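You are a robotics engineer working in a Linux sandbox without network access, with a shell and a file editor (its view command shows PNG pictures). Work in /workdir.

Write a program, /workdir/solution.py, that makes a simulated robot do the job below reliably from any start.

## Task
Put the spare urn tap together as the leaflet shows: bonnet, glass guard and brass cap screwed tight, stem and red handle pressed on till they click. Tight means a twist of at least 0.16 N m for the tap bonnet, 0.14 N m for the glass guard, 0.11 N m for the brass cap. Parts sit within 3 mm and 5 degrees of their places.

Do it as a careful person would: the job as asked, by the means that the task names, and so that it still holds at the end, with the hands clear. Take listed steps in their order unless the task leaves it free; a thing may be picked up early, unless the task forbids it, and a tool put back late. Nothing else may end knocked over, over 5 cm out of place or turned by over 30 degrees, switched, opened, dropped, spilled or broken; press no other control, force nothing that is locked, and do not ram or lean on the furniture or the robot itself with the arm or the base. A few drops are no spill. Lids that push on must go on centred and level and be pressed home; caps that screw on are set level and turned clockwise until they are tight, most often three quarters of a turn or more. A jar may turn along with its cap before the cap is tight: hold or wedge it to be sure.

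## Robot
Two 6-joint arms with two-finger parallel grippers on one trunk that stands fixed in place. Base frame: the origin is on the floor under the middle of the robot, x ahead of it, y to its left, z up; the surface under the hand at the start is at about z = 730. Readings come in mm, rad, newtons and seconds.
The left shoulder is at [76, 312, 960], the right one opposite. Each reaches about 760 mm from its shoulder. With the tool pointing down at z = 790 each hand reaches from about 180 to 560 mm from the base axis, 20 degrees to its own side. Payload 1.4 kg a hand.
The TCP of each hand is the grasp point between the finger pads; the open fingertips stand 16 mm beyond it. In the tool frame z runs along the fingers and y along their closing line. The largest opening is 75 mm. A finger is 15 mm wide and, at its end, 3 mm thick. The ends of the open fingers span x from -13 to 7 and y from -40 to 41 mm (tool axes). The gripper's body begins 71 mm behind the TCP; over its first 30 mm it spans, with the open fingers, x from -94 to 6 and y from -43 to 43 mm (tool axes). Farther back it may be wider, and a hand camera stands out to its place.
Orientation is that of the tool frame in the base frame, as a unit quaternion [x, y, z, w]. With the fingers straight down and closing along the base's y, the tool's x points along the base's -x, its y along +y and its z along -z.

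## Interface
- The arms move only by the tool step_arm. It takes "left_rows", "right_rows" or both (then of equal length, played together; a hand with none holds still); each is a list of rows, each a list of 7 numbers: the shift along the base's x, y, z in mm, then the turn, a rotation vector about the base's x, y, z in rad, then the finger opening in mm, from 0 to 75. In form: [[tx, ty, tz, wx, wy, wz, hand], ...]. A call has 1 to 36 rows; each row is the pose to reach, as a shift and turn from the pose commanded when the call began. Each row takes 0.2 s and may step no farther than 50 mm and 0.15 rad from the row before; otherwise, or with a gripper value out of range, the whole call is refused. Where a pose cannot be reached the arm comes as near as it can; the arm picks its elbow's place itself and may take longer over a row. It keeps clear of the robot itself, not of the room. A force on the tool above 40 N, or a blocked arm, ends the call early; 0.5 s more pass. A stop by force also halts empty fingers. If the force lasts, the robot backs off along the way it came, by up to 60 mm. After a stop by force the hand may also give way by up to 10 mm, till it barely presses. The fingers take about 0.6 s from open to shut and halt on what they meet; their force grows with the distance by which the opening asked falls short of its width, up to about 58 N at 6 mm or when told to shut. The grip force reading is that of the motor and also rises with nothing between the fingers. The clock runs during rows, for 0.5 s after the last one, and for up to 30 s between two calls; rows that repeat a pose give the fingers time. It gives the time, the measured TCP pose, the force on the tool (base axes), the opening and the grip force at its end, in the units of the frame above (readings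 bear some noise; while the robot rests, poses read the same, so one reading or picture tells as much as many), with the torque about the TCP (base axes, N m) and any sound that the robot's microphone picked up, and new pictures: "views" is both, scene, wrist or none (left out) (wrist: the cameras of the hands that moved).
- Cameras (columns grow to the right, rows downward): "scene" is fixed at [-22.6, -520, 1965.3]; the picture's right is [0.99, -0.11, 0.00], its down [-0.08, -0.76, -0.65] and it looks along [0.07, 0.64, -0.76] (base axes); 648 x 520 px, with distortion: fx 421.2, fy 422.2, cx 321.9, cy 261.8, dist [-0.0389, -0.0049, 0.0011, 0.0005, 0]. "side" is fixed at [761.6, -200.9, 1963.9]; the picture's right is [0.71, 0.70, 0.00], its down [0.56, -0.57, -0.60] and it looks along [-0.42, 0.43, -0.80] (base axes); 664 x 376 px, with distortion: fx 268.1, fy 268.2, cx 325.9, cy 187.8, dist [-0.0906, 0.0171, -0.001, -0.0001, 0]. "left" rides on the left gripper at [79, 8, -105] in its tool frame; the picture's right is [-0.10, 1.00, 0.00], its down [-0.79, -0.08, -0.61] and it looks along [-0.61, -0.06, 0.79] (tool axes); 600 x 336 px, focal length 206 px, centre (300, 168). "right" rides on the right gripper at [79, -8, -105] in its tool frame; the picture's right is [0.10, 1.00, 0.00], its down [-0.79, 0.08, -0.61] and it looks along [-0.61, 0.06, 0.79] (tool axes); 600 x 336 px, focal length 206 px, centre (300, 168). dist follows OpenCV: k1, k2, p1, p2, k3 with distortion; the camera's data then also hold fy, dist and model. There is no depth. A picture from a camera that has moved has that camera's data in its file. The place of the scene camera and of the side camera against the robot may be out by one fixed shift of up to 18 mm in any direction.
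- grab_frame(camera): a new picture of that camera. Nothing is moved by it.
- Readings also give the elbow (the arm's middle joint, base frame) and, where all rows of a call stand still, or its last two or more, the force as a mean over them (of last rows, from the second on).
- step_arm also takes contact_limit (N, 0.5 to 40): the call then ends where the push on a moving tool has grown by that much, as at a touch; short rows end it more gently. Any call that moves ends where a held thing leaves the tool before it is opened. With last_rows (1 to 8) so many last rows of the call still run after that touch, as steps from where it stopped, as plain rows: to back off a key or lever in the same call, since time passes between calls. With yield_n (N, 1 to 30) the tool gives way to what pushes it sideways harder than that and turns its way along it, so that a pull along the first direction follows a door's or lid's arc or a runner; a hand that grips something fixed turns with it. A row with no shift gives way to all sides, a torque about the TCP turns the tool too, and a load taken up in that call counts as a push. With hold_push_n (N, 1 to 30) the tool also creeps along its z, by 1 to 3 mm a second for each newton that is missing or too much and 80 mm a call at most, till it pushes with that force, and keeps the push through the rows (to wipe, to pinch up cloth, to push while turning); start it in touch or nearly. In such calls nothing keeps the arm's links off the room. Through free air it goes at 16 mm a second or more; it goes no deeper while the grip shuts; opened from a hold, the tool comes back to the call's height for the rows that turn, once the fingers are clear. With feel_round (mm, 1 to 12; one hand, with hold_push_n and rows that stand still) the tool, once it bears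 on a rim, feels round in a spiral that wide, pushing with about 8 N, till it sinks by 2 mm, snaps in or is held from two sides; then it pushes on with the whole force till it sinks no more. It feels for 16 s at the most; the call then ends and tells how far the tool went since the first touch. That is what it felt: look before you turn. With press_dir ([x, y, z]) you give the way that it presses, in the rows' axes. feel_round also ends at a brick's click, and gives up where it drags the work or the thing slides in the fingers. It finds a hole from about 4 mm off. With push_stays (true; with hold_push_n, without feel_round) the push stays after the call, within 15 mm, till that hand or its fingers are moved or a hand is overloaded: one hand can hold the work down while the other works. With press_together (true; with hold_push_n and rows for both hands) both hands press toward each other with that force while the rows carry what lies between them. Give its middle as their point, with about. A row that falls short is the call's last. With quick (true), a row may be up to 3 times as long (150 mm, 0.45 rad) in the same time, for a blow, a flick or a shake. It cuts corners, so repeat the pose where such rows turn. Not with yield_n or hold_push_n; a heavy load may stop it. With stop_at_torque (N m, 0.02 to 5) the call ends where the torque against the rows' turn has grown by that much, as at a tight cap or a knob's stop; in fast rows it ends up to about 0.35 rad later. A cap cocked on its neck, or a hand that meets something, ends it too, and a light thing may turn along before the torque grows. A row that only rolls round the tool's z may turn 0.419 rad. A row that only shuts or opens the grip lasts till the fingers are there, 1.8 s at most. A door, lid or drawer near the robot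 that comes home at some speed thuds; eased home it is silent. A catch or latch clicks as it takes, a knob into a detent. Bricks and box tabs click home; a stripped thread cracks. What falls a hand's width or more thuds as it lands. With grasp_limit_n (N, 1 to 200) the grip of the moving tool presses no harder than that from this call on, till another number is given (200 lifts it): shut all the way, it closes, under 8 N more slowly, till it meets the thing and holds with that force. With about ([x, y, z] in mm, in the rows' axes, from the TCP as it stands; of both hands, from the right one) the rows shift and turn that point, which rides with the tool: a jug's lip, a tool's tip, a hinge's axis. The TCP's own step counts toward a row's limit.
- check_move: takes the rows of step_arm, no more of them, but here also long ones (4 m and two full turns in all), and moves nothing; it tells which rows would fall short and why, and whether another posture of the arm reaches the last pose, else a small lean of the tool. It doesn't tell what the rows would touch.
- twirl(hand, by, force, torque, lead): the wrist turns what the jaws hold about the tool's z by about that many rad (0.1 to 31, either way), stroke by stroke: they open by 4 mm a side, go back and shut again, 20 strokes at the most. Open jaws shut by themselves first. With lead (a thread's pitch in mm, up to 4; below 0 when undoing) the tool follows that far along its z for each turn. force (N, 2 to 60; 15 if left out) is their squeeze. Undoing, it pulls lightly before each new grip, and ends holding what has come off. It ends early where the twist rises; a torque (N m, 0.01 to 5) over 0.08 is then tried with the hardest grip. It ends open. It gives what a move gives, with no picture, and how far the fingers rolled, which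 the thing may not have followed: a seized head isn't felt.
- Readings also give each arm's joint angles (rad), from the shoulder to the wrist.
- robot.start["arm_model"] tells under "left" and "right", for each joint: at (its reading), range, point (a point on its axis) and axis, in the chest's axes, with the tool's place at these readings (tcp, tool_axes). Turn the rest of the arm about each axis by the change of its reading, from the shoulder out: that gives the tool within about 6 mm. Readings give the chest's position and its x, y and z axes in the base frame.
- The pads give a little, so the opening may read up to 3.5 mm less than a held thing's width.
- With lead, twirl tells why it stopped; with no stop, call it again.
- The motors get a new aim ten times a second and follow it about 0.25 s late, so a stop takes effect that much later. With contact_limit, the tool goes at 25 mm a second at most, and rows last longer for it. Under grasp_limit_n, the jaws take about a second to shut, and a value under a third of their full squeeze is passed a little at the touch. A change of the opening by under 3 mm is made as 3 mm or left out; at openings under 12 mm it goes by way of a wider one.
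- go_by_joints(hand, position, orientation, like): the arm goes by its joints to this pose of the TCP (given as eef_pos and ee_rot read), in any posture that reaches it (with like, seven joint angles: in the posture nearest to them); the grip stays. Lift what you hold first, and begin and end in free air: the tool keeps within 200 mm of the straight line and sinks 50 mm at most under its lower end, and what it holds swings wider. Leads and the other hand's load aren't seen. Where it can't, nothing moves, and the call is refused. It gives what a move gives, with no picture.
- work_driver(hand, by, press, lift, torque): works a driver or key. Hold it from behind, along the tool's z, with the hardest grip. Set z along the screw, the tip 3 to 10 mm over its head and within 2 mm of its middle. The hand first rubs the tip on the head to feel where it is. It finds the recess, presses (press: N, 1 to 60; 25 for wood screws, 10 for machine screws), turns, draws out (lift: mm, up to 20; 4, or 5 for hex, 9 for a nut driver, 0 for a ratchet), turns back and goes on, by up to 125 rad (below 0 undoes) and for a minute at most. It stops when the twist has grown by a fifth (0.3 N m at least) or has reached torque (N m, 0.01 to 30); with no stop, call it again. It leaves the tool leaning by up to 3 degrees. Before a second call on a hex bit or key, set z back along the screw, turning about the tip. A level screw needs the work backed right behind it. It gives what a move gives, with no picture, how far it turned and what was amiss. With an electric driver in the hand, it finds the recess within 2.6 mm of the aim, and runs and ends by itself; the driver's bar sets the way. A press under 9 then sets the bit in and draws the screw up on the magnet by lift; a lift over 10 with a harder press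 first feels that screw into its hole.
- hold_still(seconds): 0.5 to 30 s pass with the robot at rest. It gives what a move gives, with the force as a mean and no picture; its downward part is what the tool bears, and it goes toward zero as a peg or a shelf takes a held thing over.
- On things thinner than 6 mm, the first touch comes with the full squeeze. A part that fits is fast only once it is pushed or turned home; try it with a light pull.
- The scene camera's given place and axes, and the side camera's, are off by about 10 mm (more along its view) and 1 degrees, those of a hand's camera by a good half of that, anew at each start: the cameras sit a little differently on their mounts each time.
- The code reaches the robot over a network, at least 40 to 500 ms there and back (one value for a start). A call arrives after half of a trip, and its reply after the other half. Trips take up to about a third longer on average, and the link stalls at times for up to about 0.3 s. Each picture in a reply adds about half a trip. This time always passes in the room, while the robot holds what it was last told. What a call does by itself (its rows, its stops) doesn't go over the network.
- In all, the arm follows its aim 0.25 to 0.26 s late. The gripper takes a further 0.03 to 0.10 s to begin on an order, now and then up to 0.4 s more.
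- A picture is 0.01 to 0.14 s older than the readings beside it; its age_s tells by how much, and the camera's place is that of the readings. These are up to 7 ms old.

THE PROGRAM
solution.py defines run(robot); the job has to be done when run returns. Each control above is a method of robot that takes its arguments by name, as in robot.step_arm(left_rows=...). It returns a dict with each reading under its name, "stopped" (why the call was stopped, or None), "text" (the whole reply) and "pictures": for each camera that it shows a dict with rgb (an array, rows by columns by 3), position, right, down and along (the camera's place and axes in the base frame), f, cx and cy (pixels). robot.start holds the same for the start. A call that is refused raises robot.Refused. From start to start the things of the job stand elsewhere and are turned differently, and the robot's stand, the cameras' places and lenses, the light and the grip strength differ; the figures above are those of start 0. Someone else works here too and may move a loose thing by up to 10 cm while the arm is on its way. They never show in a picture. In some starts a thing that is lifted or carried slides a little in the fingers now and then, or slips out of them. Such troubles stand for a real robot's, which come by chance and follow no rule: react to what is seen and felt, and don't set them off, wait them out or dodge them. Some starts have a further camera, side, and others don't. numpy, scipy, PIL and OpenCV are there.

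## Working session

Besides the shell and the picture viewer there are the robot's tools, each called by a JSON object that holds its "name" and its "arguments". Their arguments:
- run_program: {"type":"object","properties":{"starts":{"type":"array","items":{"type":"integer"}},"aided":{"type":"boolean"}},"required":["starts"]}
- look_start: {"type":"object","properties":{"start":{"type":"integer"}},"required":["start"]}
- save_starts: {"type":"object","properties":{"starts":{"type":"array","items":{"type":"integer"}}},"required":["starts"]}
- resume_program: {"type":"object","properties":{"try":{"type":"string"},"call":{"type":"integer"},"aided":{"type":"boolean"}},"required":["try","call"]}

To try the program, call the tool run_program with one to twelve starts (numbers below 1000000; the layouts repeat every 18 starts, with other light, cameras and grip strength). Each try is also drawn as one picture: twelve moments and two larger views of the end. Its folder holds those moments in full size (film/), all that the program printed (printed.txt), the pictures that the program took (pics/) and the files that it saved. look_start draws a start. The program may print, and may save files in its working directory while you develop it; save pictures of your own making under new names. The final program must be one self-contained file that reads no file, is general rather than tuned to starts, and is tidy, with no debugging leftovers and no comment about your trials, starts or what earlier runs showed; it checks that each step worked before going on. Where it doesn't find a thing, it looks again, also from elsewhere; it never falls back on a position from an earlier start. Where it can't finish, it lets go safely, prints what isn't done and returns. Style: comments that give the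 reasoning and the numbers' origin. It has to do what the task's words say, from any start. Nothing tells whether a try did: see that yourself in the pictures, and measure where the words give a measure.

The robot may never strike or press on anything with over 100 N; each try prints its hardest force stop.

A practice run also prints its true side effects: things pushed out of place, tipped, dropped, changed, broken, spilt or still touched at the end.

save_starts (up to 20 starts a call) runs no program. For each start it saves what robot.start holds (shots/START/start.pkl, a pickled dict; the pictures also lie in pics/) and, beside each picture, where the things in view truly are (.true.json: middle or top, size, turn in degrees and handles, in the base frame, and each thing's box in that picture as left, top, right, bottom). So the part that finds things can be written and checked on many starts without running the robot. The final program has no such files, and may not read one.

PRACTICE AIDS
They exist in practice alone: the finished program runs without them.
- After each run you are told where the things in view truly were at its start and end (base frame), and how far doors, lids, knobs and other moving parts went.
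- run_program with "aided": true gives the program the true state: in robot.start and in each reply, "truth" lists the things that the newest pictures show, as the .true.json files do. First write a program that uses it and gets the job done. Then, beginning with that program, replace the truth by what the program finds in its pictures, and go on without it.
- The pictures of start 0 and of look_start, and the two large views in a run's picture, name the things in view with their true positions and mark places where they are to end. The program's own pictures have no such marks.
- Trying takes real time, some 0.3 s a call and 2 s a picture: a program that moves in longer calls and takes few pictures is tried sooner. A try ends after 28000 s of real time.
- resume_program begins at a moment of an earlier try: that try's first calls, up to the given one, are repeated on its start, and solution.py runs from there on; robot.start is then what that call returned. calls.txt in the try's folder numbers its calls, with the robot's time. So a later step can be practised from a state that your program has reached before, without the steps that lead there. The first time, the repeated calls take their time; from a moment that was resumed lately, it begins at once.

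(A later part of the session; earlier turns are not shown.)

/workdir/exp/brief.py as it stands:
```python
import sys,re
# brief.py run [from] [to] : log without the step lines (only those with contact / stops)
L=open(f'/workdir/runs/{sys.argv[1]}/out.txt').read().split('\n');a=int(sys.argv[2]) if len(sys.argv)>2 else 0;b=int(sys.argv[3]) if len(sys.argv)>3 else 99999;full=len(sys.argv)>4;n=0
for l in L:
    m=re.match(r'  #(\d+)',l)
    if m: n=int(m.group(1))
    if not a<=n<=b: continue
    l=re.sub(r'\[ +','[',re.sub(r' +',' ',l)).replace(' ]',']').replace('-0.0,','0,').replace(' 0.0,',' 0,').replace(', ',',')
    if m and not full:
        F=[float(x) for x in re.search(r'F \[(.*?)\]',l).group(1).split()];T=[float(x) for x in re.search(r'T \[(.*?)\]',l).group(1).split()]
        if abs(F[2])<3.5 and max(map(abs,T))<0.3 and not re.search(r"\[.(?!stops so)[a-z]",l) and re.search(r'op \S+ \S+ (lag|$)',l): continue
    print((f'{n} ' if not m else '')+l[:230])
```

```bash
cd /workdir; python3 exp/brief.py 023_start9 957 1004 full | grep -av "TRUTH moved [rsg]\|moved tap [bs][opt][nre]" | grep -av "(1,\[0.0,0,0,0,0,0,33\|(17,\|(2,\[5.9" | sed "s/{'grasp_limit_n': [0-9]*}//; s/{'stop_at_torque': 0.25}//; s/t1[0-9]* step//; s/lag.*//; s/TRUTH moved tap service//" | cut -c1-145
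```

```text
 #957  r (1,[0.0,0,0,0,0,0,0.0])  p [606. 69.1 870.3] F [-5.7 -1.8 -0.4] T [0.13 0.02 -0.01] op 24.2 33.7 
 #958  r (1,[-3.8,-4.6,-16.2,0,0.1,0,0.0]) p [605.7 68.5 869.1] F [8.9 4. 3.7] T [-0.09 0.3 0.06] op 24.2 33.7 
 #959  r (20,[-9.0,8.9,2.7,-0.1,-0.1,-1.7,0.0])  p [598.4 72.1 871.4] F [-1.4 -8.6 4.3] T [0.38 0.18 0.07] op 24.2 33.6 
 #960  r (2,[6.0,2.7,16.4,0,-0.1,0,0.0]) p [599.1 71.7 874.] F [4.9 3.6 -0.8] T [0.14 0.29 0.07] op 24.2 34.4 
 #963  r (1,[0.0,0,0,0,0,0,0.0])  p [606.8 68.1 868.4] F [-6. -2. -0.9] T [0.08 -0.15 0.05] op 23.9 33.0 
 #964  r (1,[-3.8,-4.6,-16.2,0,0.1,0,0.0]) p [606.6 67.5 866.4] F [-4.7 -1.1 3.6] T [0.01 -0.05 0.06] op 23.9 32.6 
 #965  r (20,[-9.0,8.9,2.7,-0.1,-0.1,-1.7,0.0])  p [600. 67.8 869.3] F [0.9 -8.3 2.8] T [0.23 0.22 0.08] op 23.7 32.8 
965   stand [610.0,81.0,776.0] [612.0,76.0,776.0] tilt 0
 #966  r (2,[6.0,2.8,16.4,0,-0.1,0,0.0]) p [600.8 67.2 871.4] F [-1. -8.3 -2.8] T [0.12 -0.27 0.05] op 23.7 32.7 
 #969  r (1,[0.0,0,0,0,0,0,0.0])  p [607.1 68.6 872.4] F [-4.1 -2.3 1.5] T [0.01 0.01 -0.08] op 23.2 31.1 
 #970  r (1,[-3.8,-4.6,-16.2,0,0.1,0,0.0]) p [606.8 67.8 870.6] F [1.4 0.8 5.6] T [-0.08 0.12 0.02] op 23.2 31.8 
 #971  r (20,[-9.0,8.9,2.7,-0.1,-0.1,-1.7,0.0])  p [604. 61.4 873.3] F [2.8 -10.7 4.6] T [0.22 0.18 0.1] op 23.2 31.7 
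971   stand [612.0,76.0,776.0] [613.0,68.0,776.0] tilt 0
 #972  r (2,[6.0,3.0,16.5,0,-0.1,-0.1,0.0]) p [604.5 60.9 875.4] F [-2.7 -13.7 -0.4] T [0.51 0.13 0.06] op 23.2 32.3 
 #974  r (18,[6.8,-7.4,-3.6,0,0,1.8,33.1]) p [606. 70.2 871.5] F [-7. -2.3 0.1] T [0.02 -0.01 -0.04] op 33.1 0.0 
 #975  r (1,[0.0,0,0,0,0,0,0.0])  p [607.3 69.3 871.1] F [-7.8 -2.3 0.9] T [-0.1 -0.15 -0.11] op 22.3 32.6 
 #976  r (1,[-3.8,-4.6,-16.2,0,0.1,0,0.0]) p [606.7 69.8 869.] F [-8.1 -4.2 5.4] T [0.08 -0.16 -0.06] op 22.1 32.1 
 #977  r (20,[-9.0,8.9,2.7,-0.1,-0.1,-1.7,0.0])  p [601.8 48. 872.9] F [-2.3 -15.8 3.9] T [0.71 -0.33 0.15] op 22.3 32.6 
977   stand [613.0,68.0,776.0] [606.0,54.0,776.0] tilt 0
 #978  r (3,[6.3,3.5,16.6,0,-0.1,-0.1,0.0]) p [600.8 50. 876.6] F [-5.8 -16.5 -0.3] T [0.62 -0.11 0.06] op 22.3 32.3 
 #980  r (18,[6.6,-7.9,-3.8,0,0,1.9,33.1]) p [600.1 70.8 870.9] F [-11.2 -3.6 1.8] T [-0.01 -0.1 -0.12] op 33.4 0.9 
 #981  r (1,[0.0,0,0,0,0,0,0.0])  p [594.2 72.9 871.4] F [3.7 4. 2.] T [-0.11 -0.19 -0.15] op 20.2 33.7 
 #982  r (1,[-3.9,-4.6,-16.2,0,0.1,0,0.0]) p [594. 72.4 869.1] F [0.1 1.4 6.8] T [-0.43 -0.49 -0.17] op 20.0 33.4 
 #983  r (20,[-9.0,8.9,2.7,-0.1,-0.1,-1.7,0.0])  p [610.2 38.3 873.8] F [3.1 0.2 -1.1] T [0.38 -0.12 0.01] op 20.0 32.4 stopped in row 18 (right 
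983   stand [603.0,54.0,776.0] [597.0,45.0,776.0] tilt 0
 #984  r (5,[-16.3,34.9,-12.4,0,0.1,0,0.0]) p [599.6 50.7 876.9] F [-6.4 -17.3 7.6] T [0.77 0.14 0.48] op 20.0 32.6 
984   stand [597.0,45.0,776.0] [589.0,50.0,781.0] tilt 4
 #985  r (2,[0.3,0.7,0.6,0,0,-0.1,0.0]) p [598.4 51.4 878.1] F [-8. -17.5 8.4] T [0.78 0.15 0.53] op 20.0 32.5 
 #986  r (2,[0.3,0.7,0.5,0,0,-0.1,0.0]) p [597.3 51.3 879.] F [-7.4 -17.6 7.5] T [0.74 0.11 0.46] op 20.0 32.8 
 #987  r (2,[3.6,1.9,10.2,0,0,-0.1,0.0]) p [596.4 52.4 881.5] F [-7.8 -18.1 4.8] T [0.57 0.08 0.43] op 20.0 32.8 
988   stand [587.0,53.0,784.0] [580.0,53.0,781.0] tilt 4
 #989  r (18,[6.6,-7.7,-3.7,0,0,1.8,33.1]) p [616.8 71.6 868.4] F [-6.7 -3.8 0.] T [0.58 -0.08 -1.13] op 32.9 0.1 
989   stand [580.0,53.0,781.0] [604.0,42.0,776.0] tilt 0
 #990  r (1,[0.0,0,0,0,0,0,0.0])  p [611.2 71.9 867.7] F [-8.1 -7.1 1.5] T [0.63 0.01 -0.88] op 18.9 34.6 
 #991  r (1,[-3.9,-4.6,-16.2,0,0.1,0,0.0]) p [611. 71.5 865.6] F [0.6 -3.1 7.9] T [-0.12 0.21 -0.6] op 18.9 35.3 
 #992  r (14,[-11.6,1.8,-5.9,-0.1,0,-1.2,0.0])  p [616.1 70.2 868.3] F [-7.4 -2.7 -0.7] T [0.36 0.15 -0.06] op 18.9 34.1 stopped in row 3 (right 
 #993  r (2,[-15.6,-4.2,-9.6,0,0,-0.1,0.0]) p [612.9 67.3 872.1] F [12.6 6. 1.6] T [-0.32 0.6 0.34] op 18.9 34.9 
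 #994  r (2,[-0.6,0,-0.3,0,0,-0.1,0.0]) p [614. 66.7 872.9] F [12. 5.5 1.1] T [-0.11 0.44 0.33] op 18.9 34.9 
 #995  r (2,[-0.6,0,-0.3,0,0,-0.1,0.0]) p [614.7 65.7 873.4] F [11.9 3.3 0.5] T [0.02 0.45 0.34] op 18.9 34.0 
 #996  r (2,[3.9,3.2,12.2,0,0,0,0.0]) p [615. 65. 875.4] F [14.6 3.4 -0.3] T [-0.03 0.49 0.4] op 18.9 34.6 
 #997  r (1,[0.0,0,0,0,0,0,27.9])  p [616.8 63.2 873.8] F [11.5 1. -2.5] T [0.08 0.31 0.44] op 28.5 4.1 
 #998  r (5,[6.2,-24.1,37.9,0,-0.1,-0.1,27.9]) p [612.1 41.7 902.7] F [8.8 2.8 -1.9] T [-0.02 0.1 -0.02] op 28.1 1.3 
998 EV #998 screwed
998  sight r guard sup0.15 seen0.51 BAD moved [0. 0. 0. 0. 0. 0.] err [-9.7 -0.7 3.] tilt0:0 z131
 #1000  r (10,[-67.7,1.2,82.6,-0.4,0.4,-0.6,27.9]) p [539.8 49.3 988.6] F [0.4 0.3 -2.5] T [0.01 -0.07 0.05] op 27.8 0.1 
1000  sight r guard sup0.23 seen0.76 BAD moved [0. 0. 0. 0. 0. 0.] err [-9.7 -0.7 3.] tilt0:0 z131
 #1002  r (18,[-272.4,-425.7,-63.2,-0.3,0.8,-0.6,27.9]) p [266.2 -377.4 926.4] F [1.4 -0.7 0.1] T [0. 0.01 -0.03] op 27.8 0.1 
 #1003  l (16,[215.6,-354.6,28.4,-0.4,-0.5,-1.4,32.7]) p [492.5 28.4 955.1] F [-5.4 1.5 -1.5] T [-0.01 -0.01 -0.01] op 32.7 0.0 
1003  sight l guard sup0.11 seen0.73 BAD moved [0. 0. 0. 0. 0. 0.] err [-9.7 -0.7 3.] tilt0:0 z131
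1003 EV #1004 gauge None true(-1,-0,z131 yaw91 tilt0)
1003 CHECKPOINT guard call 1004
1003 EV ===== cap
```

```bash
cd /workdir; ls; wc -l src/*; cat src/a_geom.py src/b_shapes.py
```

```text
__pycache__
build.sh
cal
dev.py
exp
mont.py
pics
runs
shots
solution.py
src
start0
sub.py
tools.py
   179 src/a_geom.py
    95 src/b_shapes.py
   331 src/c_vision.py
    98 src/d_kinematics.py
   115 src/e_world.py
   265 src/f_arm.py
   256 src/g_bench.py
   278 src/h_plan.py
   182 src/i_find.py
    95 src/j_handle.py
   111 src/k_fit.py
   103 src/l_finish.py
    78 src/m_job.py
    24 src/z_main.py
  2210 total
import os

os.environ.setdefault("OMP_NUM_THREADS", "1")  # the arrays are small; threads only slow them

from contextlib import suppress
from copy import copy
from functools import cached_property, lru_cache
from itertools import islice, product, takewhile

import cv2
import numpy as np
from scipy.linalg import block_diag
from scipy.spatial import ConvexHull
from scipy.spatial.transform import Rotation

# ----------------------------------------------------------------------------------------------
# Geometry. Lengths are in mm. A pose is a 4x4 matrix; a twist is a shift and a rotation vector
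# in base axes, about the origin of the pose that it moves.
# ----------------------------------------------------------------------------------------------
DEG = np.pi / 180
X, Y, Z = np.eye(3)
norm = np.linalg.norm


def unit(v):
    return v / max(norm(v), 1e-12)


def turn(vector):
    return cv2.Rodrigues(np.asarray(vector, float))[0]


def turn_of(matrix):
    return Rotation.from_matrix(matrix[:3, :3]).as_rotvec()


def angle(a, b):
    return np.arctan2(norm(np.cross(a, b)), np.dot(a, b))


def wrap(a, period=2 * np.pi):
    return (a + period / 2) % period - period / 2


def heading(v):
    return np.arctan2(v[1], v[0])


def swing(a, b):
    """The shortest rotation that takes direction a to direction b."""
    axis = np.cross(a, b)
    if norm(axis) < 1e-9:
        axis = np.cross(a, X if abs(a[0]) < 0.9 else Y)
    return turn(unit(axis) * angle(a, b))


def pose(place=(0, 0, 0), axes=np.eye(3)):
    T = np.eye(4)
    T[:3, :3], T[:3, 3] = axes, place
    return T


FLIP = pose(axes=turn(np.pi * X))


def inv(T):
    return pose(-T[:3, :3].T @ T[:3, 3], T[:3, :3].T)


def carry(T, points):
    return np.asarray(points, float) @ T[:3, :3].T + T[:3, 3]


def moved(T, twist):
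    return pose(T[:3, 3] + twist[:3], turn(twist[3:]) @ T[:3, :3])


def shifted(T, shift):
    return pose(T[:3, 3] + shift, T[:3, :3])


def turned_about(T, point, rotation):
    return pose(point + rotation @ (T[:3, 3] - point), rotation @ T[:3, :3])


def twist_to(A, B):
    """The twist that takes pose A to pose B."""
    return np.r_[B[:3, 3] - A[:3, 3], turn_of(B[:3, :3] @ A[:3, :3].T)]


def lever(offset):
    """Restates a twist about a point that lies at offset from its present one."""
    M = np.eye(6)
    M[:3, 3:] = np.cross(np.eye(3), offset).T
    return M


def spread(shift, rotation, axes=np.eye(3)):
    """Six twists, as columns: one standard deviation (mm, degrees) along and about the axes."""
    return np.kron(np.eye(2), axes) * np.r_[np.ones(3) * shift, np.ones(3) * rotation * DEG]


def box(xs, ys, zs):
    return np.array([(x, y, z) for x in xs for y in ys for z in zs], float)


def lathe(profile, at=(0, 0), sides=28):
    """Corners of a convex turned solid, from (height, radius) pairs."""
    a = np.arange(sides) * 2 * np.pi / sides
    grow = 2 / (1 + np.cos(np.pi / sides))  # the polygon straddles the circle
    return np.vstack([np.c_[at[0] + r * grow * np.cos(a), at[1] + r * grow * np.sin(a), 0 * a + z]
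                      for z, r in profile])


class Shape:
    """A thing's form as a union of convex solids, each given as (material, corners).

    mouths are the rims of holes in its ends, as (z, radius)."""

    def __init__(self, solids, mouths=()):
        self.solids, self.mouths = solids, mouths
        self.materials = sorted({material for material, _ in solids})
        self.corners = np.vstack([corners for _, corners in solids])
        self.radius = norm(self.corners, axis=1).max()
        planes, ends, faces, kinds, owners = [], [], [], [], []
        for number, (material, corners) in enumerate(solids):
            hull = ConvexHull(corners)
            planes.append(np.unique(hull.equations.round(5), axis=0))
            for k in range(3):
                first, second = hull.equations[:, :3], hull.equations[hull.neighbors[:, k], :3]
                real = (hull.neighbors[:, k] > np.arange(len(first))) & (
                    (first * second).sum(1) < 1 - 1e-7)
                ends.append(corners[np.delete(hull.simplices, k, axis=1)[real]])
                faces.append(np.stack([first[real], second[real]], 1))
                kinds += [self.materials.index(material)] * real.sum()
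                owners += [number] * real.sum()
        self.planes = np.vstack(planes).astype(np.float32)
        self.first_plane = np.cumsum([0] + [len(p) for p in planes[:-1]])
        faces = np.vstack(faces)
        sharp = (faces[:, 0] * faces[:, 1]).sum(1) < np.cos(55 * DEG)
        for z, radius in mouths:
            ring = lathe([(z, radius)])
            ends.append(np.stack([ring, np.roll(ring, 1, 0)], 1))
            faces = np.vstack([faces, np.tile(np.sign(z) * Z, (len(ring), 2, 1))])
            sharp = np.r_[sharp, np.ones(len(ring), bool)]
            kinds += kinds[-1:] * len(ring)
            owners += [owners[-1] + 1] * len(ring)
        self.ends, self.faces, self.sharp = np.vstack(ends), faces, sharp
        self.kinds, self.owners = np.array(kinds), np.array(owners)

    def first_hit(self, eye, points):
        """How far along the way from the eye to each point the shape is met (1: at the point)."""
        gap = -(self.planes[:, :3] @ eye.astype(np.float32) + self.planes[:, 3])
        rate = self.planes[:, :3] @ (points - eye).astype(np.float32).T
        reach = gap[:, None] / np.where(rate == 0, np.float32(1e-9), rate)
        enter = np.maximum.reduceat(np.where(rate < 0, reach, 0), self.first_plane)
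        leave = np.minimum.reduceat(np.where(rate < 0, np.inf, reach), self.first_plane)
        return np.where(enter < leave, enter, np.inf).min(0)

    def distance(self, points):
        """A lower bound of each point's distance from the shape; negative inside it."""
        height = self.planes[:, :3] @ points.astype(np.float32).T + self.planes[:, 3:]
        return np.maximum.reduceat(height, self.first_plane).min(0)

    @cached_property
    def hull(self):
        return self.corners[ConvexHull(self.corners).vertices]

    @cached_property
    def skin(self):
        """Points on the shape's surface, about 4 mm apart."""
        points = []
        for _, corners in self.solids:
            for a, b, c in corners[ConvexHull(corners).simplices]:
                steps = int(max(norm(b - a), norm(c - a), norm(c - b)) / 3) + 2
                u, v = np.mgrid[0:1:steps * 1j, 0:1:steps * 1j].reshape(2, -1, 1)
                points.append((a + u * (b - a) + v * (c - a))[(u + v)[:, 0] < 1.001])
        points = np.vstack(points)
        return points[np.unique((points / 4).round(), axis=0, return_index=True)[1]]
# ----------------------------------------------------------------------------------------------
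# The shapes of the gripper and of the things of the job, measured in hand camera pictures
# ----------------------------------------------------------------------------------------------
TABLE = 730.0

# Sections of a finger, tip first: z, front x, back x, and the y beyond half the opening of its
# front inner, front outer and back edge.
FINGER = [(16, 4.4, -5.9, 0.1, 2.7, 0.1), (11, 4.6, -11.4, 0.3, 3.6, 0.0),
          (-11.2, 5.3, -30.6, 0.9, 7.0, 0.8), (-22, 5.6, -40.2, 2.0, 11.1, 1.5),
          (-40, 6.2, -55.6, 4.0, 18.0, 2.4), (-53.6, 6.7, -78, 5.5, 23.0, 3.8),
          (-62.3, 6.9, -92, 6.0, 23.1, 6.0)]


def finger_solids(opening):
    solids = []
    for side in (1, -1):
        sections = [np.array([(x, side * (opening / 2 + y), z) for x, y in
                              ((front, inner), (front, outer), (back, rear), (back, rear + 1.2))])
                    for z, front, back, inner, outer, rear in FINGER]
        solids += [("finger", np.vstack(pair)) for pair in zip(sections, sections[1:])]
    carriage = box((-10, 6.5), (opening / 2 - 34.5, opening / 2 + 22), (-69.3, -63.6))
    return solids + [("finger", carriage)]


PALM = ("finger", box((-94, 10), (-62, 62), (-101, -69)))


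@lru_cache(maxsize=32)
def gripper(opening):
    """What a hand's own camera sees of it."""
    return Shape(finger_solids(opening) + [PALM])


@lru_cache(maxsize=32)
def bulk(opening):
    """All of a hand that could touch something: fingers, body, wrist motors and camera. What is
    far from the fingertips is some 8 mm oversize, as its place is less sure."""
    return Shape(finger_solids(opening) + [
        ("finger", box((-102, 14), (-52, 52), (-108, -58))),
        ("finger", box((-12, 12), (-opening / 2 - 28, opening / 2 + 28), (-100, -58))),
        ("finger", lathe([(-215, 44), (-101, 44)], (-44, 0), sides=8)),
        ("finger", box((0, 79), (-14, 14), (-125, -95))),
        ("finger", box((57, 101), (-30, 30), (-130, -92)))])


def along_y(corners, height):
    return corners[:, [0, 2, 1]] + height * Z


# The stand's origin is on the table under the middle of its plate; its wall is toward +y.
TAP_NECK = np.array([0, -34.9, 87.3])
GLASS_NECK = np.array([0, 19.2, 91.4])
STAND = Shape([
    ("green", box((-69.8, 69.8), (-60.7, 60.7), (0.8, 14.2))),
    ("green", box((-29.4, 29.4), (45.6, 52.6), (13, 78.6))),
    ("brass", along_y(lathe([(38.2, 13.5), (60, 13.5)], sides=16), 57.3)),
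    ("chrome", along_y(lathe([(-35, 8.7), (67.1, 8.7)], sides=16), 57.3)),
    ("chrome", lathe([(49.3, 13.6), (76, 13.6)], TAP_NECK)),
    ("chrome", lathe([(75, 12.7), (87.2, 12.7)], TAP_NECK)),
    ("chrome", lathe([(71, 15.2), (81, 15.2)], GLASS_NECK)),
    ("chrome", lathe([(80, 11.4), (91.3, 11.4)], GLASS_NECK))])
BOARD_TOP = 8.0
BOARD = ("blue", box((-99.8, 99.8), (-79.8, 79.8), (0.2, BOARD_TOP - 0.2)))
TUBE_CUP = np.array([-45, -40, BOARD_TOP])


def peg(x, y, radius, top):
    return "blue", lathe([(BOARD_TOP - 1, radius), (top, radius)], (x, y), sides=12)


BOARDS = [Shape([BOARD, peg(-55, 40, 9, 20), peg(0, -5, 3.7, 14), peg(55, 40, 3.7, 14)]),
          Shape([BOARD, peg(*TUBE_CUP[:2], 10.5, 28)])]


def rounded(x, y, low, high, r):
    ball = [r * unit(np.array(way)) for way in product((-1, 0, 1), repeat=3) if any(way)]
    return (box((r - x, x - r), (r - y, y - r), (low + r, high - r))[:, None] + ball).reshape(-1, 3)


# Each part's origin is at its middle, and its z points up once it is fitted.
PARTS = {
    "seat": Shape([("white", lathe([(-14.1, 6.2), (-9.7, 10.5), (14.1, 10.5)]))], [(14.1, 4.3)]),
    "stem": Shape([("black", lathe([(-28.1, 3.8), (28.1, 3.8)], sides=16)),
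                   ("black", lathe([(-10.9, 7.65), (-7.6, 7.65)]))]),
    "spring": Shape([("chrome", lathe([(-7.9, 6.5), (7.9, 6.5)]))]),
    "bonnet": Shape([("black", lathe([(-19.9, 17.6), (-0.5, 17.6), (4.8, 12.8)])),
                     ("black", lathe([(4, 12.55), (17.7, 11.8), (19.9, 10)]))],
                    [(19.9, 4.5), (-19.9, 13.5)]),
    "handle": Shape([("red", lathe([(-27.9, 7.75), (-11, 7.75)])),
                     ("red", rounded(8.7, 4.8, -11.3, 27.9, 3.5))], [(-27.9, 4.2)]),
    "bush": Shape([("orange", lathe([(-6.8, 9.6), (6.8, 9.8)]))], [(6.8, 7), (-6.8, 3.7)]),
    "tube": Shape([("glass", lathe([(-45, 6.5), (45, 6.5)]))]),
    "guard": Shape([("chrome", lathe([(-48.3, 15.5), (-34.5, 15.5), (-31, 12.5)])),
                    ("chrome", lathe([(-32, 12.5), (38, 12.5), (48.3, 12)]))]),
    "cap": Shape([("brass", lathe([(-8, 15.7), (5.8, 15.7), (8, 14.7)]))], [(-8, 12.5)])}
```

```bash
cd /workdir; cat src/c_vision.py
```

```text
# ----------------------------------------------------------------------------------------------
# Pictures, and the fitting of known shapes to the edges in them
# ----------------------------------------------------------------------------------------------
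def ramp(value, low, high):
    return np.clip((value - low) / (high - low), 0, 1)


def sample(image, uv):
    uv = uv.astype(np.float32)
    return cv2.remap(image, uv[..., 0], uv[..., 1], cv2.INTER_LINEAR,
                     borderMode=cv2.BORDER_REPLICATE)


class View:
    """One picture of a hand's camera, with the pose that it was taken from."""

    def __init__(self, picture, T):
        self.T, self.f = T, picture["f"]
        self.centre = np.array([picture["cx"], picture["cy"]]) - 0.5
        rgb = np.asarray(picture["rgb"], np.float32)
        self.size = np.array(rgb.shape[1::-1])
        self.image = cv2.GaussianBlur(rgb, (0, 0), 0.6) / self.grey_of(rgb)
        self.screens = []  # (shape, pose) of what may hide things in this picture
        self.maps = {}

    @staticmethod
    def grey_of(rgb):
        """The colour of the grey table, which shows this camera's cast and brightness."""
        pixels = cv2.blur(rgb, (5, 5))[2::4, 2::4].reshape(-1, 3) + 1
        pixels = pixels[pixels.max(1) < 1.45 * pixels.min(1)]
        light = pixels.sum(1)
        bright = pixels[light >= np.percentile(light, 60)]
        return np.median(bright, 0).astype(np.float32)

    def project(self, points):
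        local = (points - self.T[:3, 3]) @ self.T[:3, :3]
        return self.centre + self.f * local[..., :2] / np.maximum(local[..., 2:], 1)

    def ray(self, uv):
        flat = (np.asarray(uv, float) - self.centre) / self.f
        return np.concatenate([flat, np.ones_like(flat[..., :1])], -1) @ self.T[:3, :3].T

    def on_level(self, uv, z):
        ray = self.ray(uv)
        return self.T[:3, 3] + ray * (z - self.T[2, 3]) / np.minimum(ray[..., 2:], -1e-3)

    def within(self, uv, margin):
        return ((uv >= margin) & (uv <= self.size - 1 - margin)).all(-1)

    def overlap(self, shape, T, other, place):
        """Whether two shapes' bounding balls meet as seen from here."""
        a, b = T[:3, 3] - self.T[:3, 3], place[:3, 3] - self.T[:3, 3]
        sines = np.array([shape.radius / norm(a), other.radius / norm(b)])
        return sines.max() > 0.95 or angle(a, b) < np.arcsin(sines).sum()

    def open_to(self, points, but=None):
        """Whether each point is in the picture and behind none of the screens."""
        eye = self.T[:3, 3]
        clear = self.within(self.project(points), 2) & ((points - eye) @ self.T[:3, 2] > 20)
        for screen, place in self.screens:
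            if clear.any() and screen is not but:
                back = inv(place)
                clear[clear] = screen.first_hit(carry(back, eye), carry(back, points[clear])) > 1
        return clear

    @cached_property
    def tones(self):
        """Per pixel: brightness (the lit table is 1), warmth log(r/b) and greenness."""
        r, g, b = cv2.split(cv2.GaussianBlur(self.image, (0, 0), 0.5) + 0.06)
        return (r + g + b) / 3 - 0.06, np.log(r / b), np.log(g * g / (r * b)) / 2

    @cached_property
    def on_board(self):
        """1 where a board lies behind the pixel."""
        mask = np.zeros(self.image.shape[:2], np.uint8)
        for shape, T in self.screens:
            if shape in BOARDS:
                corners = carry(T, shape.solids[0][1])
                if ((corners - self.T[:3, 3]) @ self.T[:3, 2]).min() > 10:
                    outline = cv2.convexHull((16 * self.project(corners)).astype(np.int32))
                    cv2.fillConvexPoly(mask, outline, 1, shift=4)
        return cv2.erode(mask, None, iterations=2).astype(np.float32)

    @cached_property
    def against_table(self):
        """Per pixel: how much brighter (as a share) and warmer it is than the table around."""
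        light, warm, green = self.tones
        table = (light > 0.4) & (abs(warm) < 0.15) & (abs(green) < 0.04) & (self.on_board == 0)
        table = cv2.erode(table.astype(np.float32), None, iterations=2)
        share = cv2.blur(table, (71, 71)) + 0.01
        level = (cv2.blur(table * light, (71, 71)) + 0.01) / share
        return light / level - 1, cv2.GaussianBlur(warm, (0, 0), 1) - cv2.blur(
            table * warm, (71, 71)) / share

    def likeness(self, material):
        """For each pixel, from 0 to 1, how well its colour suits the material."""
        if material not in self.maps:
            self.maps = dict(list(self.maps.items())[-3:])  # each takes a megabyte
            self.maps[material] = self.rate(material, *self.tones).astype(np.float32)
        return self.maps[material]

    def rate(self, material, light, warm, green):
        """The limits lie between the tones of each material and those of table and boards."""
        neutral = ramp(-abs(warm), -0.6, -0.3)
        if material == "blue":
            return ramp(-warm, 0.3, 0.6)
        if material == "green":
            return (ramp(-light, -1.0, -0.8) * ramp(-abs(warm), -0.4, -0.25)
                    * ramp(green, 0.018, 0.06))
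        if material == "finger":
            return ramp(-light, -0.7, -0.25) * neutral
        if material == "black":
            return ramp(-light, -0.6, -0.2) * neutral * ramp(-green, -0.07, -0.02)
        if material == "white":  # a little brighter and creamier than the table
            lift, tint = self.against_table
            return ramp(light, 0.3, 0.5) * ramp(-abs(warm), -0.4, -0.15) * np.maximum(
                self.on_board, ramp(tint + lift / 5, 0.015, 0.06))
        if material == "brass":
            return ramp(warm, 0.15, 0.7) * ramp(green, 0.0, 0.1)
        if material == "red":
            return ramp(warm, 0.1, 0.6) * ramp(-green, 0.02, 0.12)
        if material == "orange":
            return ramp(warm, 0.1, 0.7) * ramp(-green, -0.02, 0.04)
        if material == "glass":
            return (ramp(light, 0.45, 0.7) * ramp(green, 0.025, 0.07) * ramp(warm, -0.7, -0.4)
                    * ramp(-warm, -0.15, 0))
        # Chrome is less blue than a board, and bluer or more streaky than the table.
        steep = norm(np.dstack([cv2.Sobel(self.image, cv2.CV_32F, 1 - k, k, scale=1 / 8)
                                for k in (0, 1)]), axis=2)
        streaks = cv2.morphologyEx(steep, cv2.MORPH_CLOSE, np.ones((5, 5)))
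        streaks = ramp(cv2.erode(streaks, None, iterations=2), 0.015, 0.05)
        return ramp(warm, -0.7, -0.4) * ramp(-warm, -0.4, -0.2) * ramp(-abs(green), -0.1, -0.05) * (
            np.maximum.reduce([self.on_board, streaks, ramp(-self.against_table[1], 0.04, 0.11)]))


class Edges:
    """Points along those edges of a shape at pose T that a view can see."""

    def __init__(self, shape, T, view, most=260, creases=True):
        eye = carry(inv(T), view.T[:3, 3])
        front = np.einsum("ejk,ek->ej", shape.faces, eye - shape.ends[:, 0]) > 0
        rim = front[:, 0] != front[:, 1]
        ahead = (carry(inv(view.T) @ T, shape.ends)[..., 2] > 15).all(1)
        chosen = np.flatnonzero(ahead & (rim | (front[:, 0] & shape.sharp & creases)))
        ends = view.project(carry(T, shape.ends[chosen]))
        run = ends[:, 1] - ends[:, 0]
        length = norm(run, axis=1) + 1e-9
        total = np.cumsum(length)
        self.step = max(1.5, length.sum() / most)
        marks = np.arange(self.step / 2, length.sum() - 1e-6, self.step)
        k = np.searchsorted(total, marks)
        edge = chosen[k]
        back = ((total[k] - marks) / length[k])[:, None]
        points = shape.ends[edge, 1] * (1 - back) + shape.ends[edge, 0] * back
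        out = np.cross(shape.ends[edge, 1] - shape.ends[edge, 0], points - eye)
        out *= (np.sign((out * shape.faces[edge].sum(1)).sum(1) + 1e-9)
                / (norm(out, axis=1) + 1e-9))[:, None]
        hit = shape.first_hit(eye, points + 0.3 * out)
        depth = norm(points - eye, axis=1)
        outer = np.isinf(hit)
        # Where two solids merely abut, their end faces give no edge in the picture.
        buried = shape.distance(points + 0.2 * shape.faces[edge, 0] - 0.1 * shape.faces[edge, 1]
                                ) < 0
        buried |= shape.distance(points + 0.2 * shape.faces[edge, 1] - 0.1 * shape.faces[edge, 0]
                                 ) < 0
        keep = ((1 - hit) * depth < 1.5) & ~buried & (outer | creases)
        self.outline = (keep & outer).sum() * self.step
        world, out = carry(T, points), out @ T[:3, :3].T
        uv = view.project(world)
        keep &= view.within(uv, 3)
        for screen, place in view.screens:
            if screen is not shape and keep.any() and view.overlap(shape, T, screen, place):
                back = inv(place)
                for side in (-2.5, 2.5):  # pixels: an edge needs a little room on both sides
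                    beside = world[keep] + out[keep] * (side * depth[keep, None] / view.f)
                    keep[keep] = screen.first_hit(carry(back, view.T[:3, 3]),
                                                  carry(back, beside)) > 1
        self.points, self.uv, self.outer = world[keep], uv[keep], outer[keep]
        self.kinds, self.owners = shape.kinds[edge[keep]], shape.owners[edge[keep]]
        normal = out[keep] @ view.T[:3, :2]
        self.normals = normal / (norm(normal, axis=1, keepdims=True) + 1e-9)
        self.shape, self.view = shape, view

    def measure(self, reach):
        """Offset (px, outward) and strength (0 to 1) of the best picture edge near each point."""
        view, half = self.view, int(2 * reach) + 5
        offsets = np.arange(-half, half + 1) / 2
        line = self.uv[:, None] + offsets[:, None] * self.normals[:, None]
        along = self.normals[:, None, ::-1] * [1, -1]
        colour = sum(sample(view.image, line + s * along) for s in (-1, 0, 1)) / 3
        steep = norm(colour[:, 2:] - colour[:, :-2], axis=2)
        like = np.zeros(line.shape[:2])
        least = np.zeros((len(line), 1))
        for kind in np.unique(self.kinds):
            material, these = self.shape.materials[kind], self.kinds == kind
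            like[these] = sample(view.likeness(material), line[these])
            least[these] = 0.5 if material in ("chrome", "white", "glass") else 0.04
        inside, outside = like[:, :-8], like[:, 8:]
        before, mid, after = steep[:, 2:-4], steep[:, 3:-3], steep[:, 4:-2]
        suits = np.where(self.outer[:, None], least + (1 - least) * ramp(inside - outside, 0, 0.35),
                         0.6 * np.maximum(inside, outside))
        strength = suits * mid ** 2 / (mid ** 2 + 0.07 ** 2) * ((mid >= before) & (mid > after))
        merit = strength * mid ** 0.3 * np.exp(-0.5 * (offsets[4:-4] / (0.7 * reach)) ** 2)
        at = np.arange(len(line)), merit.argmax(1)
        bend = np.minimum(before[at] - 2 * mid[at] + after[at], -1e-9)
        return (offsets[4:-4][at[1]] + np.clip((before[at] - after[at]) / bend / 4, -0.3, 0.3),
                strength[at])

    def slopes(self, origin):
        """How each point's offset changes with a twist of the shape about origin."""
        view = self.view
        local = (self.points - view.T[:3, 3]) @ view.T[:3, :3]
        rate = np.c_[self.normals, -(self.normals * local[:, :2]).sum(1) / local[:, 2]]
        rate = (rate * view.f / local[:, 2:]) @ view.T[:3, :3].T
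        return np.c_[rate, np.cross(self.points - origin, rate)]


def all_round(normals, shares):
    """The mean of shares along an outline, made low if some direction has none: a stripe on
    something else suits two sides of a part, but not its ends."""
    if not len(normals):
        return 0.0
    slack = 0.04 * len(normals) * np.eye(2)
    return np.sqrt(np.linalg.det(normals.T @ (normals * shares[:, None]) + shares.mean() * slack)
                   / np.linalg.det(normals.T @ normals + slack))


class Fit:
    """The pose of a shape that best explains the edges in some views.

    prior and doubt (columns of twists) say where it is expected. reaches are the distances in
    pixels over which edges are sought, round by round. The results are T; support, the share
    of the visible outline that lies on picture edges; seen, the visible share of the outline;
    and information, the inverse covariance that the pictures alone give."""

    def __init__(self, shape, views, prior, doubt, start=None, reaches=(5, 3, 2, 1.5, 1.5),
                 most=260):
        self.T = prior if start is None else start
        self.support, self.seen, self.good = 0.0, 0.0, False
        stiffness = np.linalg.inv(doubt @ doubt.T + np.diag([1e-4] * 3 + [1e-8] * 3))
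        for reach in reaches:
            H, g, found, visible, whole = np.zeros((6, 6)), np.zeros(6), 0.0, 1e-9, 1e-9
            for view in views:
                edges = Edges(shape, self.T, view, most, creases=reach <= 3)
                whole += edges.outline
                if len(edges.uv) < 6:
                    continue
                offset, strength = edges.measure(reach)
                J = edges.slopes(self.T[:3, 3])
                # Edge errors are about 0.4 px and hang together over some 6 px of outline.
                weight = strength * min(1, edges.step / 6) / 0.4 ** 2
                weight /= (1 + (offset / (0.6 * reach)) ** 2) ** 2
                H += J.T @ (J * weight[:, None])
                g += J.T @ (weight * offset)
                found += edges.outer.sum() * edges.step * all_round(
                    edges.normals[edges.outer], (strength * np.exp(-0.5 * offset ** 2))[edges.outer])
                visible += edges.outer.sum() * edges.step
            trust = min(1, (2 / reach) ** 2)
            step = np.linalg.solve(trust * H + stiffness,
                                   trust * g + stiffness @ twist_to(self.T, prior))
            self.T = moved(self.T, step)
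            self.support, self.seen = found / visible, visible / whole
            self.information, self.pull = H, g - H @ step


def misfits(shape, poses, view):
    """How badly a shaded drawing of the shape at each pose matches the picture (a logarithm).

    Outlines alone hardly tell a part's two ends apart; holes, steps and chamfers do. The colour
    is taken to depend smoothly on the surface's direction, and is fitted for each pose."""
    outlines = [view.project(carry(T, shape.hull)) for T in poses]
    low = np.maximum(np.vstack(outlines).min(0) - 6, 0).astype(int)
    high = np.minimum(np.vstack(outlines).max(0) + 7, view.size).astype(int)
    if (high - low).min() < 16:
        return np.zeros(len(poses))
    width, height = high - low
    uv = np.mgrid[0:height:0.5, 0:width:0.5][::-1].reshape(2, -1).T + low - 0.25
    eye, rays = view.T[:3, 3], view.ray(uv)
    drawings = []
    for T in poses:
        origin, ways = carry(inv(T), eye), rays @ T[:3, :3]
        depth = shape.first_hit(origin, origin + ways)
        hit = np.isfinite(depth)
        points = origin + depth[hit, None] * ways[hit]
        normal = np.stack([shape.distance(points + 0.3 * way) - shape.distance(points - 0.3 * way)
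                           for way in np.eye(3)], 1) / 0.6
        hole = sum((abs(points[:, 2:] - z) < 0.05) * (norm(points[:, :2], axis=1)[:, None] < radius)
                   for z, radius in shape.mouths) + 0 * points[:, :1]
        terms = np.zeros((len(uv), 13), np.float32)
        terms[hit] = np.c_[0 * hole + 1, (1 - hole) * np.c_[
            normal, normal * normal[:, [1, 2, 0]], normal ** 2], hole, hole * points[:, :2] / 5]
        drawings.append(np.dstack([cv2.GaussianBlur(term.reshape(height, 2, width, 2).mean((1, 3)),
                                                    (0, 0), 0.9) for term in terms.T]))
    picture = view.image[low[1]:high[1], low[0]:high[0]]
    zone = np.max([drawing[..., 0] for drawing in drawings], axis=0) > 0.03
    behind = cv2.inpaint(np.clip(picture * 150, 0, 255).astype(np.uint8), zone.astype(np.uint8), 3,
                         cv2.INPAINT_NS) / 150
    rows, columns = np.nonzero(zone)
    near = norm(poses[0][:3, 3] - eye) - shape.radius / 2
    rays = view.ray(np.c_[columns, rows] + low)
    zone[zone] = view.open_to(eye + rays * near / norm(rays, axis=1)[:, None], shape)
    errors = []
    for T, drawing in zip(poses, drawings):
        terms, weight = drawing[zone], np.ones((zone.sum(), 1))
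        colours = picture[zone] - (1 - terms[:, :1]) * behind[zone]
        for _ in range(3):  # highlights count for less
            shades = np.linalg.solve(terms.T @ (weight * terms) + 1e-3 * np.eye(13),
                                     terms.T @ (weight * colours))
            error = np.hypot(norm(terms @ shades - colours, axis=1), 0.03)
            weight = 0.03 / error[:, None]
        errors.append(np.log(error.sum() + 1))
        # A true hole that faces the camera shows a quarter of its rim or more as an edge.
        edges = Edges(shape, T, view)
        rim = edges.owners >= len(shape.solids)
        if rim.sum() > 5:
            offset, strength = edges.measure(1.5)
            shown = (strength * np.exp(-0.5 * (offset / 0.8) ** 2))[rim].mean()
            errors[-1] += 6 * (T[:3, 2] @ unit(T[:3, 3] - eye)) ** 2 * (0.25 - shown)
    return np.array(errors)


def hole_misfit(shape, T, view):
    """Evidence against a pose of the white seat from the end that faces the camera. Its hole is
    darker than the rim by a quarter or more; its closed end is no darker in the middle."""
    (z, radius), toward = shape.mouths[0], T[:3, 2] @ unit(view.T[:3, 3] - T[:3, 3])
    centres = box(range(-2, 3), range(-2, 3), np.sign(toward) * z + np.array([-1.5, 0, 1.5]))
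    middle, rim = (sample(view.tones[0], view.project(carry(T, centres[:, None] + lathe(
        [(0, r)], sides=8)))) + 0.01 for r in (0.4 * radius, radius + 2.3))
    darker = np.log(np.sort(rim)[:, 1] / middle.mean(1)).max()
    shown = view.open_to(carry(T, centres[::6]), shape).all()
    return 5 * np.clip(0.12 - darker, -0.2, 0.2) * np.sign(toward) * shown * ramp(abs(toward), 0.2, 0.5)
```

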